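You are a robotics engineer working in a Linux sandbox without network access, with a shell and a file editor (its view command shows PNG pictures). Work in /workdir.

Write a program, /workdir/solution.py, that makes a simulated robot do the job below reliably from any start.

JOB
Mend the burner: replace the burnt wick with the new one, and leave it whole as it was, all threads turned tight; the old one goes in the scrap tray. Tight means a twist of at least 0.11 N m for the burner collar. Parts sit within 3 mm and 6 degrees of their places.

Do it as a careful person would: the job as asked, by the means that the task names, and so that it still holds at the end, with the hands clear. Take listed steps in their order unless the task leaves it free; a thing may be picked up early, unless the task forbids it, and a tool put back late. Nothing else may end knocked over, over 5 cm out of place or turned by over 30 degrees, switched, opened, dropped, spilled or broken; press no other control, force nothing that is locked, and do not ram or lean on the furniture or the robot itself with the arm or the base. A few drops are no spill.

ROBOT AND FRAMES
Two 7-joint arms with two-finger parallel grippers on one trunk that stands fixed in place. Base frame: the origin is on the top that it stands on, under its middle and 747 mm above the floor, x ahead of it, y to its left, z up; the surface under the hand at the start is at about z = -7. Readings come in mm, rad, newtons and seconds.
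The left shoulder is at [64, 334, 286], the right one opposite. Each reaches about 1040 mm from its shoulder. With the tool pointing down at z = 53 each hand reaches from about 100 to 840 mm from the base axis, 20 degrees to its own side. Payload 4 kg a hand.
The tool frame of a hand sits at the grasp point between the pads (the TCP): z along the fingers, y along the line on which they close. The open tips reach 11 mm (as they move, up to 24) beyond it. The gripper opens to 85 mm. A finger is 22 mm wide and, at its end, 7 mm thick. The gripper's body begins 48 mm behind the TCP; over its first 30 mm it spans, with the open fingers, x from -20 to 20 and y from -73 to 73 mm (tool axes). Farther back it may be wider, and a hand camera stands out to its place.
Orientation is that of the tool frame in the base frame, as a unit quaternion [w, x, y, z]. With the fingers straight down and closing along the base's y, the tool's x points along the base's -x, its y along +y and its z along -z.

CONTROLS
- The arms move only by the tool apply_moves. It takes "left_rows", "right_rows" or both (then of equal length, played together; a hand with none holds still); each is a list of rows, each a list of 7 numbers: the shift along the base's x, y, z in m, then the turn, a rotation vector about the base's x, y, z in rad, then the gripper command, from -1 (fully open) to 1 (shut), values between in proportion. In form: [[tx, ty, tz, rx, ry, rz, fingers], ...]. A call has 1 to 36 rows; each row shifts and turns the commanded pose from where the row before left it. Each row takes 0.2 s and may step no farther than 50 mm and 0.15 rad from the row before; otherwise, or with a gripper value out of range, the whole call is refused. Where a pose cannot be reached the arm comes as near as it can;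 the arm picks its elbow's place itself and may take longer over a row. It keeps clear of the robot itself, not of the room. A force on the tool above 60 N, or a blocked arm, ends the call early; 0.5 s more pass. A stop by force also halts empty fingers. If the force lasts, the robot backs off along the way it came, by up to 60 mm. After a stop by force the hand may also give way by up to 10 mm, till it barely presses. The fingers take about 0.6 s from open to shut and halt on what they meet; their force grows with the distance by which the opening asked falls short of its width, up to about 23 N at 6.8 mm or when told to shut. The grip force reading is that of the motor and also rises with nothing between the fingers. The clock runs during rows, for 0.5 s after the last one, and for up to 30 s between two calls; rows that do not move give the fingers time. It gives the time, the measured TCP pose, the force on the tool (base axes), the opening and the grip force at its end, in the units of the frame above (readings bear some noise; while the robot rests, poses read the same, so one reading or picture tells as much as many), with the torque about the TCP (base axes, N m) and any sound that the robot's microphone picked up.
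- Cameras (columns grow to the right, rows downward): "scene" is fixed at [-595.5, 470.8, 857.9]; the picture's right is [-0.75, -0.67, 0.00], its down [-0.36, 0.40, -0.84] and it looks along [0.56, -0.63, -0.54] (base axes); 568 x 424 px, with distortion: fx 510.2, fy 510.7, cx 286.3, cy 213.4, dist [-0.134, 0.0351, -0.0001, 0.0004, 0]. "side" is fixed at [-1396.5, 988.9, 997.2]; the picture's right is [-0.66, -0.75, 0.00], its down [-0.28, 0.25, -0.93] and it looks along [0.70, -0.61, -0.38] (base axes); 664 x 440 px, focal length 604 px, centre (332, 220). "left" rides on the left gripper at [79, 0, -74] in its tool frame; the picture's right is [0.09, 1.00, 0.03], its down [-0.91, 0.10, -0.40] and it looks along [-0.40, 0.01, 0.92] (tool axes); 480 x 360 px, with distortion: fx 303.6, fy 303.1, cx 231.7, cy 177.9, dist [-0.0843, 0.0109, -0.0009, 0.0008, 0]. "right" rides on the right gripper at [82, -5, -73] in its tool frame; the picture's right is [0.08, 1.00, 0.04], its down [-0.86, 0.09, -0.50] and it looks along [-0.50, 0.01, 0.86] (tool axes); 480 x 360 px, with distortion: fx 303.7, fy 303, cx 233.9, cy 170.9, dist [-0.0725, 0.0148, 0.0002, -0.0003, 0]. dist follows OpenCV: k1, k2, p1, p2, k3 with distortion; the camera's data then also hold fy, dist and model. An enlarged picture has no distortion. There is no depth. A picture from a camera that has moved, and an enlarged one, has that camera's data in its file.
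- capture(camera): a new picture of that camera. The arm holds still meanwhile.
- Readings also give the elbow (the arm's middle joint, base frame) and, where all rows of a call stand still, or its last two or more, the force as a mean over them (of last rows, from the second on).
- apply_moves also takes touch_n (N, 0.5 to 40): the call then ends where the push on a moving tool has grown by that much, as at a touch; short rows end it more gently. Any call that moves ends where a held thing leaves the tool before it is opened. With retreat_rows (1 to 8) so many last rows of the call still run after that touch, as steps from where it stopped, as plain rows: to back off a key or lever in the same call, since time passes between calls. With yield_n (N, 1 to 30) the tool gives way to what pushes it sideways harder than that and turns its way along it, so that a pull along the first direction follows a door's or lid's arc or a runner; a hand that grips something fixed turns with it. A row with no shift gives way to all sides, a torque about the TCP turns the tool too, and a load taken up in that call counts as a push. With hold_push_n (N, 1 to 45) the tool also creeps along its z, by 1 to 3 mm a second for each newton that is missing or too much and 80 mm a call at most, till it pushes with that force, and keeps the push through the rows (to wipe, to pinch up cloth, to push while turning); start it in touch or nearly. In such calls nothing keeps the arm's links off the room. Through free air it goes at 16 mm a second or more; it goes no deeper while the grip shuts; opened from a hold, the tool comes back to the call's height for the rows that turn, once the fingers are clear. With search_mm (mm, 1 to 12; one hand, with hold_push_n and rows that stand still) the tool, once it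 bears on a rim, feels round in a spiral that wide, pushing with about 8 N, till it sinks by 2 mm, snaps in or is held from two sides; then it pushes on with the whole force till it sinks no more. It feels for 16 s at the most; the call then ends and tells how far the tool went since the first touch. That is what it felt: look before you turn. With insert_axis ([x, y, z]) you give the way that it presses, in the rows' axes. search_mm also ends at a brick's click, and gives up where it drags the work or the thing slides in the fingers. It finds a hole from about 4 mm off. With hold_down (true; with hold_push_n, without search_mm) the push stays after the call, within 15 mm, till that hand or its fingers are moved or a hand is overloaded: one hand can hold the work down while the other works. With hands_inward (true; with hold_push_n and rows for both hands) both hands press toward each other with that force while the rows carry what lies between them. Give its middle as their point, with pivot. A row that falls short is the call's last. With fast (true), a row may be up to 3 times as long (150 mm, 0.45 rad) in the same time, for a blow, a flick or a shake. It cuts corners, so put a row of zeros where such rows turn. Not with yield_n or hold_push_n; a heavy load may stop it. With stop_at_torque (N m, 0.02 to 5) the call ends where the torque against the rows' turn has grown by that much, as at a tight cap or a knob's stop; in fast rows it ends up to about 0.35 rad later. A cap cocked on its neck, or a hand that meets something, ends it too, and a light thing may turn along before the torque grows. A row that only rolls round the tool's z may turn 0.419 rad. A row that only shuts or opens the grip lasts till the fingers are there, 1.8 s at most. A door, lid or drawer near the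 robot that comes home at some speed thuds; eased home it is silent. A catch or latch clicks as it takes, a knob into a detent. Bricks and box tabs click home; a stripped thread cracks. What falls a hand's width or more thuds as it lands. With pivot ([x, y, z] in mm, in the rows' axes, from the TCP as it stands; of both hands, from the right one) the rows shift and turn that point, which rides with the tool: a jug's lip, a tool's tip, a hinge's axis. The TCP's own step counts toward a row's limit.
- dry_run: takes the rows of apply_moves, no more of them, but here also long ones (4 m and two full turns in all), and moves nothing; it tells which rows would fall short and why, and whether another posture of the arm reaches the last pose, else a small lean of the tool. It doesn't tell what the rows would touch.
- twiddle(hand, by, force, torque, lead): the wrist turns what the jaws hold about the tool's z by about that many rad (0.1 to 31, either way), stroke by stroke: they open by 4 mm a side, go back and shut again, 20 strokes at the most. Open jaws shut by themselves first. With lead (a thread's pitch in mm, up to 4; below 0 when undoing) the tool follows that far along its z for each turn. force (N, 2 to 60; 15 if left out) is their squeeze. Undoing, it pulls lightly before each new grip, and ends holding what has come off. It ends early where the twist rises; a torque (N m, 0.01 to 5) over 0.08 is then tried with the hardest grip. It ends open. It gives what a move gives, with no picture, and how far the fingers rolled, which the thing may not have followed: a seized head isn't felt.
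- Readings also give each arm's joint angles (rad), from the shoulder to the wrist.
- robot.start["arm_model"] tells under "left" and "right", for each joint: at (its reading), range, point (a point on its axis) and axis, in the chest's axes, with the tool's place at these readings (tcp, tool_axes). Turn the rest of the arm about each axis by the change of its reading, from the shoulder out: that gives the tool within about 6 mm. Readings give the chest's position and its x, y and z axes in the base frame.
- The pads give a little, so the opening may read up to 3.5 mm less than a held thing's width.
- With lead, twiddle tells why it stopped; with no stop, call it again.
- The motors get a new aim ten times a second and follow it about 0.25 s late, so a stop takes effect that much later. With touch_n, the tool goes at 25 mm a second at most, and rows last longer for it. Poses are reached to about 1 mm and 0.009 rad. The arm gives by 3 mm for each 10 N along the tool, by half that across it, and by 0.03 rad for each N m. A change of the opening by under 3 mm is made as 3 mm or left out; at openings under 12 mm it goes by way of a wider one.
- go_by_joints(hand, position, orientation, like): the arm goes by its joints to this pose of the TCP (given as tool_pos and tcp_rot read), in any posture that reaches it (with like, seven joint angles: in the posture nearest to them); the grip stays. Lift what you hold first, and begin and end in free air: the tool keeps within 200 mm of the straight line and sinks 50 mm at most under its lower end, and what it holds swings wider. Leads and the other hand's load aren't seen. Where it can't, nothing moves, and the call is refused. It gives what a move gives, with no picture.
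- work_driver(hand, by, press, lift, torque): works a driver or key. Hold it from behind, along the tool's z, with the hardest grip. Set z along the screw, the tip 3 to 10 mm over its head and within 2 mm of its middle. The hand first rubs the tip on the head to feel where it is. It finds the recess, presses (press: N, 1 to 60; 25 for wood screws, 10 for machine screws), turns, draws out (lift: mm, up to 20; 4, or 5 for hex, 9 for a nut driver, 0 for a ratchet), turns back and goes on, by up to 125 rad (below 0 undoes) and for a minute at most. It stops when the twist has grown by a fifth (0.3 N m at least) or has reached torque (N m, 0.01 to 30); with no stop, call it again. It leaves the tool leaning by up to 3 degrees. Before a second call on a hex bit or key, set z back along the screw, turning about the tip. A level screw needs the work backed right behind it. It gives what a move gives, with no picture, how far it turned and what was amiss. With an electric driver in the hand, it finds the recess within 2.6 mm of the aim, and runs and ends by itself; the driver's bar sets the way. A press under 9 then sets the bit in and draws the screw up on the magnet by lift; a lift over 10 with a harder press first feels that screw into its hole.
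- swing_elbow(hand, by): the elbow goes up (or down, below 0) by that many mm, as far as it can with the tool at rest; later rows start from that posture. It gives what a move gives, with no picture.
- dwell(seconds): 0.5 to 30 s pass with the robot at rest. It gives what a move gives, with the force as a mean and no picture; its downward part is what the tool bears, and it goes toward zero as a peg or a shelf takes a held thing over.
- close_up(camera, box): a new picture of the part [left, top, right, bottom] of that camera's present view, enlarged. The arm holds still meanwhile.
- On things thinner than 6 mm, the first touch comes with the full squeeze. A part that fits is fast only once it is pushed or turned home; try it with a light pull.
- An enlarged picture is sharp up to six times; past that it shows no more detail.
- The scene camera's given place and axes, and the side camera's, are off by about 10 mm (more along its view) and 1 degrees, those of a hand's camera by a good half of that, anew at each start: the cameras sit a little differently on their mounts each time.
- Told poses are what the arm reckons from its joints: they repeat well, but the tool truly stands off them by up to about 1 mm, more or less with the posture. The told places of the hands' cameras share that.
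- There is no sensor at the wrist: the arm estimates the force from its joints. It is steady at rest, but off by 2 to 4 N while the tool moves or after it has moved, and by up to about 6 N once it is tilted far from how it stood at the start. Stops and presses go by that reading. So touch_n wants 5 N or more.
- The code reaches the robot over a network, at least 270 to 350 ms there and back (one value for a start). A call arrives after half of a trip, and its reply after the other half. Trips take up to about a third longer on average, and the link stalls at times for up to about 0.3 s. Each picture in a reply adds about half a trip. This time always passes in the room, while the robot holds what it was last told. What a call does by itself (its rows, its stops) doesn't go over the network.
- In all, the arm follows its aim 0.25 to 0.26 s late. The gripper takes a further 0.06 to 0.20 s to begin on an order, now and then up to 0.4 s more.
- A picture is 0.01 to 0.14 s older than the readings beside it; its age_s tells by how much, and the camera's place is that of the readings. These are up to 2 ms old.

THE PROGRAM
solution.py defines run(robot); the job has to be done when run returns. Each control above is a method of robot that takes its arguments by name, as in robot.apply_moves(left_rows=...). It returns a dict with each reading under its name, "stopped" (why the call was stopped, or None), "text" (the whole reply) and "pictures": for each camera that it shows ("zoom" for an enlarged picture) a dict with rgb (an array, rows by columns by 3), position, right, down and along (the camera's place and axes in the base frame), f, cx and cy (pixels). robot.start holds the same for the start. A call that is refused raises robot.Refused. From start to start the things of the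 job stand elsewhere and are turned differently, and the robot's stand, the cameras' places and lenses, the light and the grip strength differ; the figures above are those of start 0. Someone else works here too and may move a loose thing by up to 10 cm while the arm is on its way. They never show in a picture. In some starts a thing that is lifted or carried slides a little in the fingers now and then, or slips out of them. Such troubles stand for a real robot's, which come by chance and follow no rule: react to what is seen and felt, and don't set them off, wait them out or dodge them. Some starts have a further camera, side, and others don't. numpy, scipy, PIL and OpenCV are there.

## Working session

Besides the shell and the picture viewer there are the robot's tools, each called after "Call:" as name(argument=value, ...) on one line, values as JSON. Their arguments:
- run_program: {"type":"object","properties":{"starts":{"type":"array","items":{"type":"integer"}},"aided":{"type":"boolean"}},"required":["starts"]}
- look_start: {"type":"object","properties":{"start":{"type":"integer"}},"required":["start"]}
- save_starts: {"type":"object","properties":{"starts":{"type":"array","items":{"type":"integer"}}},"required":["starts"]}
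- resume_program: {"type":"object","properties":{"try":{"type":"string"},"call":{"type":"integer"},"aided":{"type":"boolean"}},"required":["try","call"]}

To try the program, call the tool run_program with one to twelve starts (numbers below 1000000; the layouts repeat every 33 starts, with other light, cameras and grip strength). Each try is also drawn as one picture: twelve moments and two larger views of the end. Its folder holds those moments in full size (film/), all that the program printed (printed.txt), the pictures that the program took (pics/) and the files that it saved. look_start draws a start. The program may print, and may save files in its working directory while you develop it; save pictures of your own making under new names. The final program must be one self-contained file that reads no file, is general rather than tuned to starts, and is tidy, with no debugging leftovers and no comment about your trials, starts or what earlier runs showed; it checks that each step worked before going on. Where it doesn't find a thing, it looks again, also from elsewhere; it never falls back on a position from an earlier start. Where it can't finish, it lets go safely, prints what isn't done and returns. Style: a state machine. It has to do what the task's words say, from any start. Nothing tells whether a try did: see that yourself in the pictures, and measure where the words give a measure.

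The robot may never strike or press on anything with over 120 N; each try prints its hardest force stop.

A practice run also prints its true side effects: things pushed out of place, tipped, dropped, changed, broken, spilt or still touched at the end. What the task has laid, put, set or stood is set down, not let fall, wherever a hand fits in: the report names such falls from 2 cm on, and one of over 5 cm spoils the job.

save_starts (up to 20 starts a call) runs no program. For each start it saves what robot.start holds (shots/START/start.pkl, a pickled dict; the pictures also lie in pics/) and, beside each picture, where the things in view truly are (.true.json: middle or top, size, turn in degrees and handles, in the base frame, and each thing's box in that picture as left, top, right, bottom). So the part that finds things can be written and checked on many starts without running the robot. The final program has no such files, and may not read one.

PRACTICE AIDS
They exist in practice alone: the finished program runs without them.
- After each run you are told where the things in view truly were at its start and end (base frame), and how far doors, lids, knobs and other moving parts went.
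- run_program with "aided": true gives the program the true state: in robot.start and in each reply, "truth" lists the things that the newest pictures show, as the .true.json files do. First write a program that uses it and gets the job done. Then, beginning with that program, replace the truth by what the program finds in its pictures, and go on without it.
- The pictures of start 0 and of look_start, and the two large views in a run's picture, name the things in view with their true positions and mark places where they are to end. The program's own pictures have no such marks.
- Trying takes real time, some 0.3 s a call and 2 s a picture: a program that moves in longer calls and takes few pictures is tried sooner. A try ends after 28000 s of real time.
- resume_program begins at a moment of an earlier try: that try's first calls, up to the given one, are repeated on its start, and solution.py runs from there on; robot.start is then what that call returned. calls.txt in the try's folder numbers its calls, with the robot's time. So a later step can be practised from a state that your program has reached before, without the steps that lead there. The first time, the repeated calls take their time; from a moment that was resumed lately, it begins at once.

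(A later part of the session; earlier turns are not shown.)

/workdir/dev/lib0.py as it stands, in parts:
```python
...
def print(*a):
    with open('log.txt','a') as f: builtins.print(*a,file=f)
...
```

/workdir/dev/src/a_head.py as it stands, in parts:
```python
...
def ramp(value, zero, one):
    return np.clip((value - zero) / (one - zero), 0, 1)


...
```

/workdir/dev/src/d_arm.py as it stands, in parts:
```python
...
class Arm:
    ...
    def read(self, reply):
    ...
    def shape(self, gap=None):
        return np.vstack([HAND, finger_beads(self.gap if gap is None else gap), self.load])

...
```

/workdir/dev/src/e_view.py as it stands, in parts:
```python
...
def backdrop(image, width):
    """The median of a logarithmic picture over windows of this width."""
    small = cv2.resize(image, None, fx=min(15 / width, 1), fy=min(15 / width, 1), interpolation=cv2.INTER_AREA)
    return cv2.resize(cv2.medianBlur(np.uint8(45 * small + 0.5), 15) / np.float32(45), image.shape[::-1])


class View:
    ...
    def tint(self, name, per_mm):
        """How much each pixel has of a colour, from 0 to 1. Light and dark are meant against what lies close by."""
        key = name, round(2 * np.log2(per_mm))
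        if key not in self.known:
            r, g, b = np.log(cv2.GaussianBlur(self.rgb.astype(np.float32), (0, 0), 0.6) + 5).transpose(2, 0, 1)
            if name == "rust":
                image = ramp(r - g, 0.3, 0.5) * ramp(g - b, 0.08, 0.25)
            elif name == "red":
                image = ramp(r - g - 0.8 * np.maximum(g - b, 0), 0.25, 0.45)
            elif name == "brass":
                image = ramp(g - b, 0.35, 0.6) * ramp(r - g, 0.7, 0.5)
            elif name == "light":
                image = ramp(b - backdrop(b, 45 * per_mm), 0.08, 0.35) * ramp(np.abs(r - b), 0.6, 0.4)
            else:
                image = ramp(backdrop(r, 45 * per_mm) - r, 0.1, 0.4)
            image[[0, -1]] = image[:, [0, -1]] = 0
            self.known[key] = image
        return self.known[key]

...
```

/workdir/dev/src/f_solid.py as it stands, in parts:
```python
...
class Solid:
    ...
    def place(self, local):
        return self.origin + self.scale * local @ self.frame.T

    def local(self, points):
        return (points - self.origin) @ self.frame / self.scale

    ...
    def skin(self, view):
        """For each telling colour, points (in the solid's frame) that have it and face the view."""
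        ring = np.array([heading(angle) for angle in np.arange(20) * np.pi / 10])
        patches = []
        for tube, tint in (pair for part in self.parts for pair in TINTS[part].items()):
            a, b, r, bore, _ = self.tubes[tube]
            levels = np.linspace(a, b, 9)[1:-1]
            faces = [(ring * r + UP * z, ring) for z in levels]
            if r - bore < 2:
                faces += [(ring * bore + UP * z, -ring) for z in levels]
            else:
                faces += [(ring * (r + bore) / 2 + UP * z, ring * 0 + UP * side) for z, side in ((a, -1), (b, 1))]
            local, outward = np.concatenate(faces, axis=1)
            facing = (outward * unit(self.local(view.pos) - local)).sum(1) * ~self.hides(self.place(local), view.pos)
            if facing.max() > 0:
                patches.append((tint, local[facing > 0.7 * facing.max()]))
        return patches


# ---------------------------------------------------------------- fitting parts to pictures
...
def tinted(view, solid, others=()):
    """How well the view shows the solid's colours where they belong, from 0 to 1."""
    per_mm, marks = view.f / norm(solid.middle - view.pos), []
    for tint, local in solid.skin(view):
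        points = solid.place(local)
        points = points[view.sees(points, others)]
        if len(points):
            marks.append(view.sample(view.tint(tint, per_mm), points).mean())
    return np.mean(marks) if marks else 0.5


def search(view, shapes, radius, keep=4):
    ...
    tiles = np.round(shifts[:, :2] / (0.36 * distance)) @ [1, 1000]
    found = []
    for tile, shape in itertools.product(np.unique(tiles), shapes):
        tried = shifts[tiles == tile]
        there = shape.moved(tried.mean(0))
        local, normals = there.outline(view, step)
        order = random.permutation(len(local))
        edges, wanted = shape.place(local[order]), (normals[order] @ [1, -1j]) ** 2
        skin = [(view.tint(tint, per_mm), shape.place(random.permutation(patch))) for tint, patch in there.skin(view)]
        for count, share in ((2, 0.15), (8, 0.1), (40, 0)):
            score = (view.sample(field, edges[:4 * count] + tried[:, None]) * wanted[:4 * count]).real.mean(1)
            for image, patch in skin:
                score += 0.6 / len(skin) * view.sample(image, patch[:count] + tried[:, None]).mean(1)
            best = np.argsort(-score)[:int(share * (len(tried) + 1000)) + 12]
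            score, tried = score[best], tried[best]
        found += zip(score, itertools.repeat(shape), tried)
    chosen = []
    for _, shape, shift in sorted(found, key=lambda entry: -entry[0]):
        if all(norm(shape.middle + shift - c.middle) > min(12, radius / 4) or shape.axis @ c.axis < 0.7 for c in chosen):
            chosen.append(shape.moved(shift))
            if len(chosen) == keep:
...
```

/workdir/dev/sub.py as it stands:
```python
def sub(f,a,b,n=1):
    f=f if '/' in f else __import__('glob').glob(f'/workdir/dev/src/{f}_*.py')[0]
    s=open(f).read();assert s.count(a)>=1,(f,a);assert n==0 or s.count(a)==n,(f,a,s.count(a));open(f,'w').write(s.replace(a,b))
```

View /workdir/pics/mw.png

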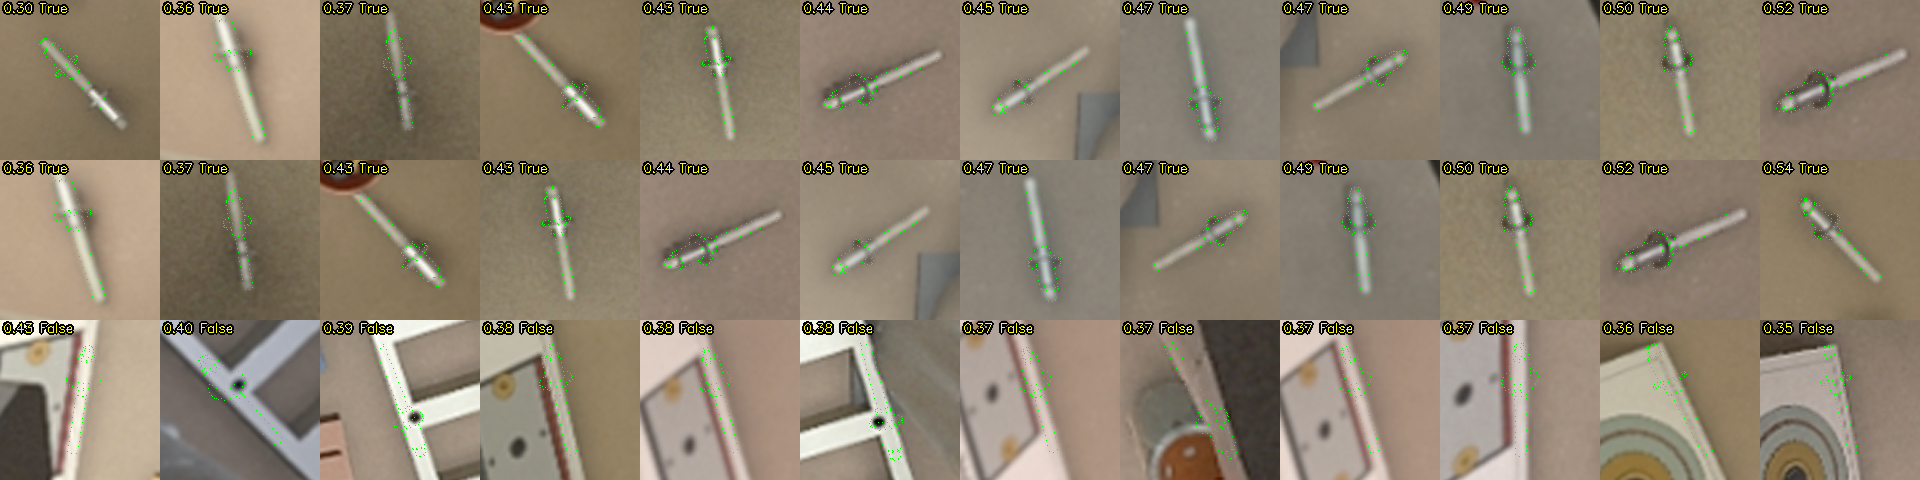

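```bash
cd /workdir && cat > /tmp/e.py <<'E'
exec(open('/workdir/dev/sub.py').read())
sub('e','''            else:
                image = ramp(backdrop(r, 45 * per_mm) - r, 0.1, 0.4)
''','''            elif name == "dark":
                image = ramp(backdrop(r, 45 * per_mm) - r, 0.1, 0.4)
            else:
                image = ramp(cv2.GaussianBlur(np.abs(b - backdrop(b, 45 * per_mm)), (0, 0), 3 * per_mm), 0.16, 0.04)
''')
sub('f','''                patches.append((tint, local[facing > 0.7 * facing.max()]))
''','''                patches.append((tint, local[facing > 0.7 * facing.max()]))
        if self.tubes == WICK and abs(self.axis[2]) < 0.5:
            patches.append(("plain", ring[:, [2, 1, 0]] * [0, 22, 58] + self.local(self.middle)))
''')
sub('f','''    return np.mean(marks) if marks else 0.5''','''    return (np.mean(marks) + min(marks)) / 2 if marks else 0.5''')
sub('f','''score += 0.6 / len(skin) *''','''score += (0.8 if tint == "plain" else 0.6 / len(skin)) *''')
sub('f','''skin = [(view.tint(tint, per_mm), shape.place(random.permutation(patch))) for tint, patch in there.skin(view)]''','''skin = [(tint, shape.place(random.permutation(patch))) for tint, patch in there.skin(view)]''')
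sub('f','''for image, patch in skin:
''','''for tint, patch in skin:
                image = view.tint(tint, per_mm)
''')
sub('f','((2, 0.15), (8, 0.1), (40, 0))','((2, 0.05), (8, 0.03), (40, 0))')
E
python /tmp/e.py; (python dev/o6.py b > /tmp/b.txt &  python dev/o6.py w | head -14; wait; head -12 /tmp/b.txt)
```

```text
5.190258026123047
31 ['_start0', '_start2', '_start4', '_start9', 'start11', 'start12', 'start13', 'start17', 'start21', 'start31']
true u [0.16 0.17 0.2  0.21 0.21 0.23 0.24 0.25 0.25 0.25 0.27 0.29 0.3  0.31 0.31 0.31 0.32 0.33 0.34 0.38 0.39 0.39 0.43 0.43 0.46 0.46 0.47 0.48 0.5  0.51 0.54]
[[0.24 0.28]
 [0.27 0.34]
 [0.39 0.73]
 [0.52 0.97]
 [0.58 1.  ]]
0.32 _start2 0.95 [0.39 0.65]
0.3 start13 0.95 [0.5  0.18]
0.27 _start0 0.99 [0.38 0.42]
0.26 start21 0.96 [0.4  0.31]
0.26 _start9 0.95 [0.39 0.33]
0.25 start11 0.96 [0.32 0.61]
0.4161694049835205
29 ['_start0', '_start2', '_start4', '_start9', 'start11', 'start12', 'start13', 'start17', 'start21', 'start26', 'start31']
true u [0.17 0.17 0.2  0.21 0.28 0.29 0.3  0.33 0.36 0.37 0.37 0.44 0.44 0.48 0.49 0.5  0.5  0.51 0.52 0.53 0.53 0.54 0.54 0.54 0.55 0.58 0.61 0.61 0.65]
[[0.26 0.1 ]
 [0.32 0.28]
 [0.58 0.6 ]
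 [0.67 0.86]
 [0.69 0.91]]
0.3 _start0 0.97 [0.46 0.31]
0.29 start12 0.94 [0.43 0.33]
0.29 start13 0.93 [0.41 0.4 ]
0.27 start26 0.99 [0.39 0.37]
```

```bash
cd /workdir && cat > /tmp/a.py <<'E'
import pickle,glob,re
seen=set()
for f in glob.glob('runs/*/record.pkl'):
    for n,k,r in pickle.load(open(f,'rb')):
        s=r if isinstance(r,str) else r.get('stopped')
        if s:
            key=re.sub(r'[-\d.]+','#',s)[:200]
            if key not in seen: seen.add(key);print(n,[a for a in k if 'rows' not in a],'|',s[:250])
E
python /tmp/a.py; grep -rhoi "stopped[^|]\{0,140\}" runs/*/printed.txt runs/*/log.txt 2>/dev/null | sed 's/[-0-9.]\+/#/g' | sort | uniq -c | sort -rn | head -8; grep -rhi "touch" runs/*/printed.txt runs/*/log.txt runs/*/calls.txt | head -5 | cut -c1-300; ls runs/021_start20
```

```text
go_by_joints ['hand', 'position', 'orientation', 'like'] | stopped (left hand): the arm was blocked (hand on something outside); the commanded pose is now the measured one
     12 stopped in row # (right hand): the torque grew by the amount asked; the commanded pose is 
      9 stopped in row # (right hand): the held thing left the tool; the comma []
      4 stopped in row # (right hand): the force on the tool changed by as much as was asked; the commanded pose now lies on the row's line, as far along a
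      3 stopped', 'text', "right joints allow a turn about the tool's z of", 'truth', 'pictures']
      3 stopped in row # (right hand): the torque grew by the amount asked; the commanded pose is
      3 stopped in row # (right hand): the held thing left the tool; the commanded pose is now the measured one
      2 stopped: it has come off its thread and is still held']
      2 stopped)
touch p [74.0, -129.5, 75.0] F 0.1 Tz 0.06 gap 46.4 | jar [79.0, -133.0, 27.0] -8.0 col [50.0, 63.0] 0 rel 0.0 stopped in row 6 (left hand): the force on the tool changed by as much []
touch p [87.2, 33.0, 78.6] F 1.6 Tz 0.05 gap 0.0 | jar [74.0, 70.0, 29.0] -50.0 col [55.0, 69.0] 0 rel 0.0  []
touch p [669.1, -739.1, 83.4] F -0.9 Tz 0.27 gap 0.0 | jar [726.0, -743.0, 39.0] -38.0 col [61.0, 83.0] 10 rel 46.0  []
calls.txt
film
film.png
log.txt
pics
printed.txt
record.pkl
solution.py
```

```bash
cd /workdir && grep -rh "changed by as much as was asked" runs/*/printed.txt runs/*/log.txt | head -2 | cut -c1-700; grep -rh "left the tool" runs/*/printed.txt runs/*/log.txt | head -2 | cut -c1-400; python - <<'E'
import pickle
C=pickle.load(open('/workdir/runs/021_start20/record.pkl','rb'))
r=[c for c in C if c[0]=='apply_moves' and 'hold_push_n' in c[1]][1][2]
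print(list(r)); print(r['text'][:900]); print(r['truth'][0])
E
```

```text
go [ 473.  -657.    45.2] t 18.5 p [473.1, -656.7, 49.6] q [0.0, 0.233, 0.972, 0.002] F [-2.1, 0.5, 1.3] T [-0.21, -0.09, 0.24] gap 12.3 24.9 j [-0.43  0.83  0.42  1.55 -0.41  0.85 -2.61] stop stopped in row 7 (right hand): the force on the tool changed by as much as was asked; the commanded pose now lies on the row's line, as far along as the tool got
stopped in row 7 (right hand): the force on the tool changed by as much as was asked; the commanded pose now lies on the row's line, as far along as the tool got
    raise (Slipped if "left the tool" in self.reply["stopped"] else Setback)(self.reply["stopped"])
push 40 t 90.2 p [565.7, -590.3, 89.9] F [-2.2, -0.1, 3.4] Tz 0.1 gap 17.7 | jar [570.0, -584.0, 27.0] -75.0 0 collar [570.0, -584.0, 59.0] [52.0, 66.0] -104.0 0 rel 331.0 stopped in row 9 (right hand): the held thing left the tool; the commanded pose is now the measured one
['stopped', 'text', 'time', 'left_tool_pos', 'left_tcp_rot', 'left_contact_force', 'left_ft_torque', 'left_finger_gap', 'left_gripper_force', 'left_joint angles', 'left_elbow', 'right_tool_pos', 'right_tcp_rot', 'right_contact_force', 'right_ft_torque', 'right_finger_gap', 'right_gripper_force', 'right_joint angles', 'right_elbow', "left joints allow a turn about the tool's z of", 'chest position', 'chest axes', 'truth', 'pictures']
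time: 127.3
left_tool_pos: [281.2, -193.8, 81.5]
left_tcp_rot: [0.001, -0.324, 0.946, 0.0]
left_contact_force: [-0.9, 1.0, 5.1]
left_ft_torque: [-0.1, 0.13, 0.0]
left_finger_gap: 33.1
left_gripper_force: 37.2
left_joint angles: [0.908, 0.895, -0.51, 1.335, 0.464, 1.026, 0.986]
left_elbow: [266.2, 77.1, 551.0]
right_tool_pos: [134.7, -212.0, 1229.7]
right_tcp_rot: [-0.453, 0.288, 0.158, 0.828]
right_contact_force: [-2.4, -0.6, 2.4]
right_ft_torque: [0.11, 0.68, -0.13]
right_finger_gap: 85.2
right_gripper_force: 0.0
right_joint angles: [0.988, -0.328, 0.01, 0.597, -0.045, 0.403, 0.026]
right_elbow: [-10.2, -445.9, 683.9]
left joints allow a turn about the tool's z of: [2.443, -5.061]
chest position: [0.3, -0.0, 285.9]
chest axes: [[1.0, 0.0, 0.0], [0.0, 1.0, 0.0], [0.0, 0.0, 1.0]]
{'name': 'burner jar', 'centre': [280.0, -194.0, 29.0], 'size': [60.0, 60.0, 71.0], 'yaw': -66.0, 'tilt': 0, 'foot_top_z': [-6.0, 64.0]}
```

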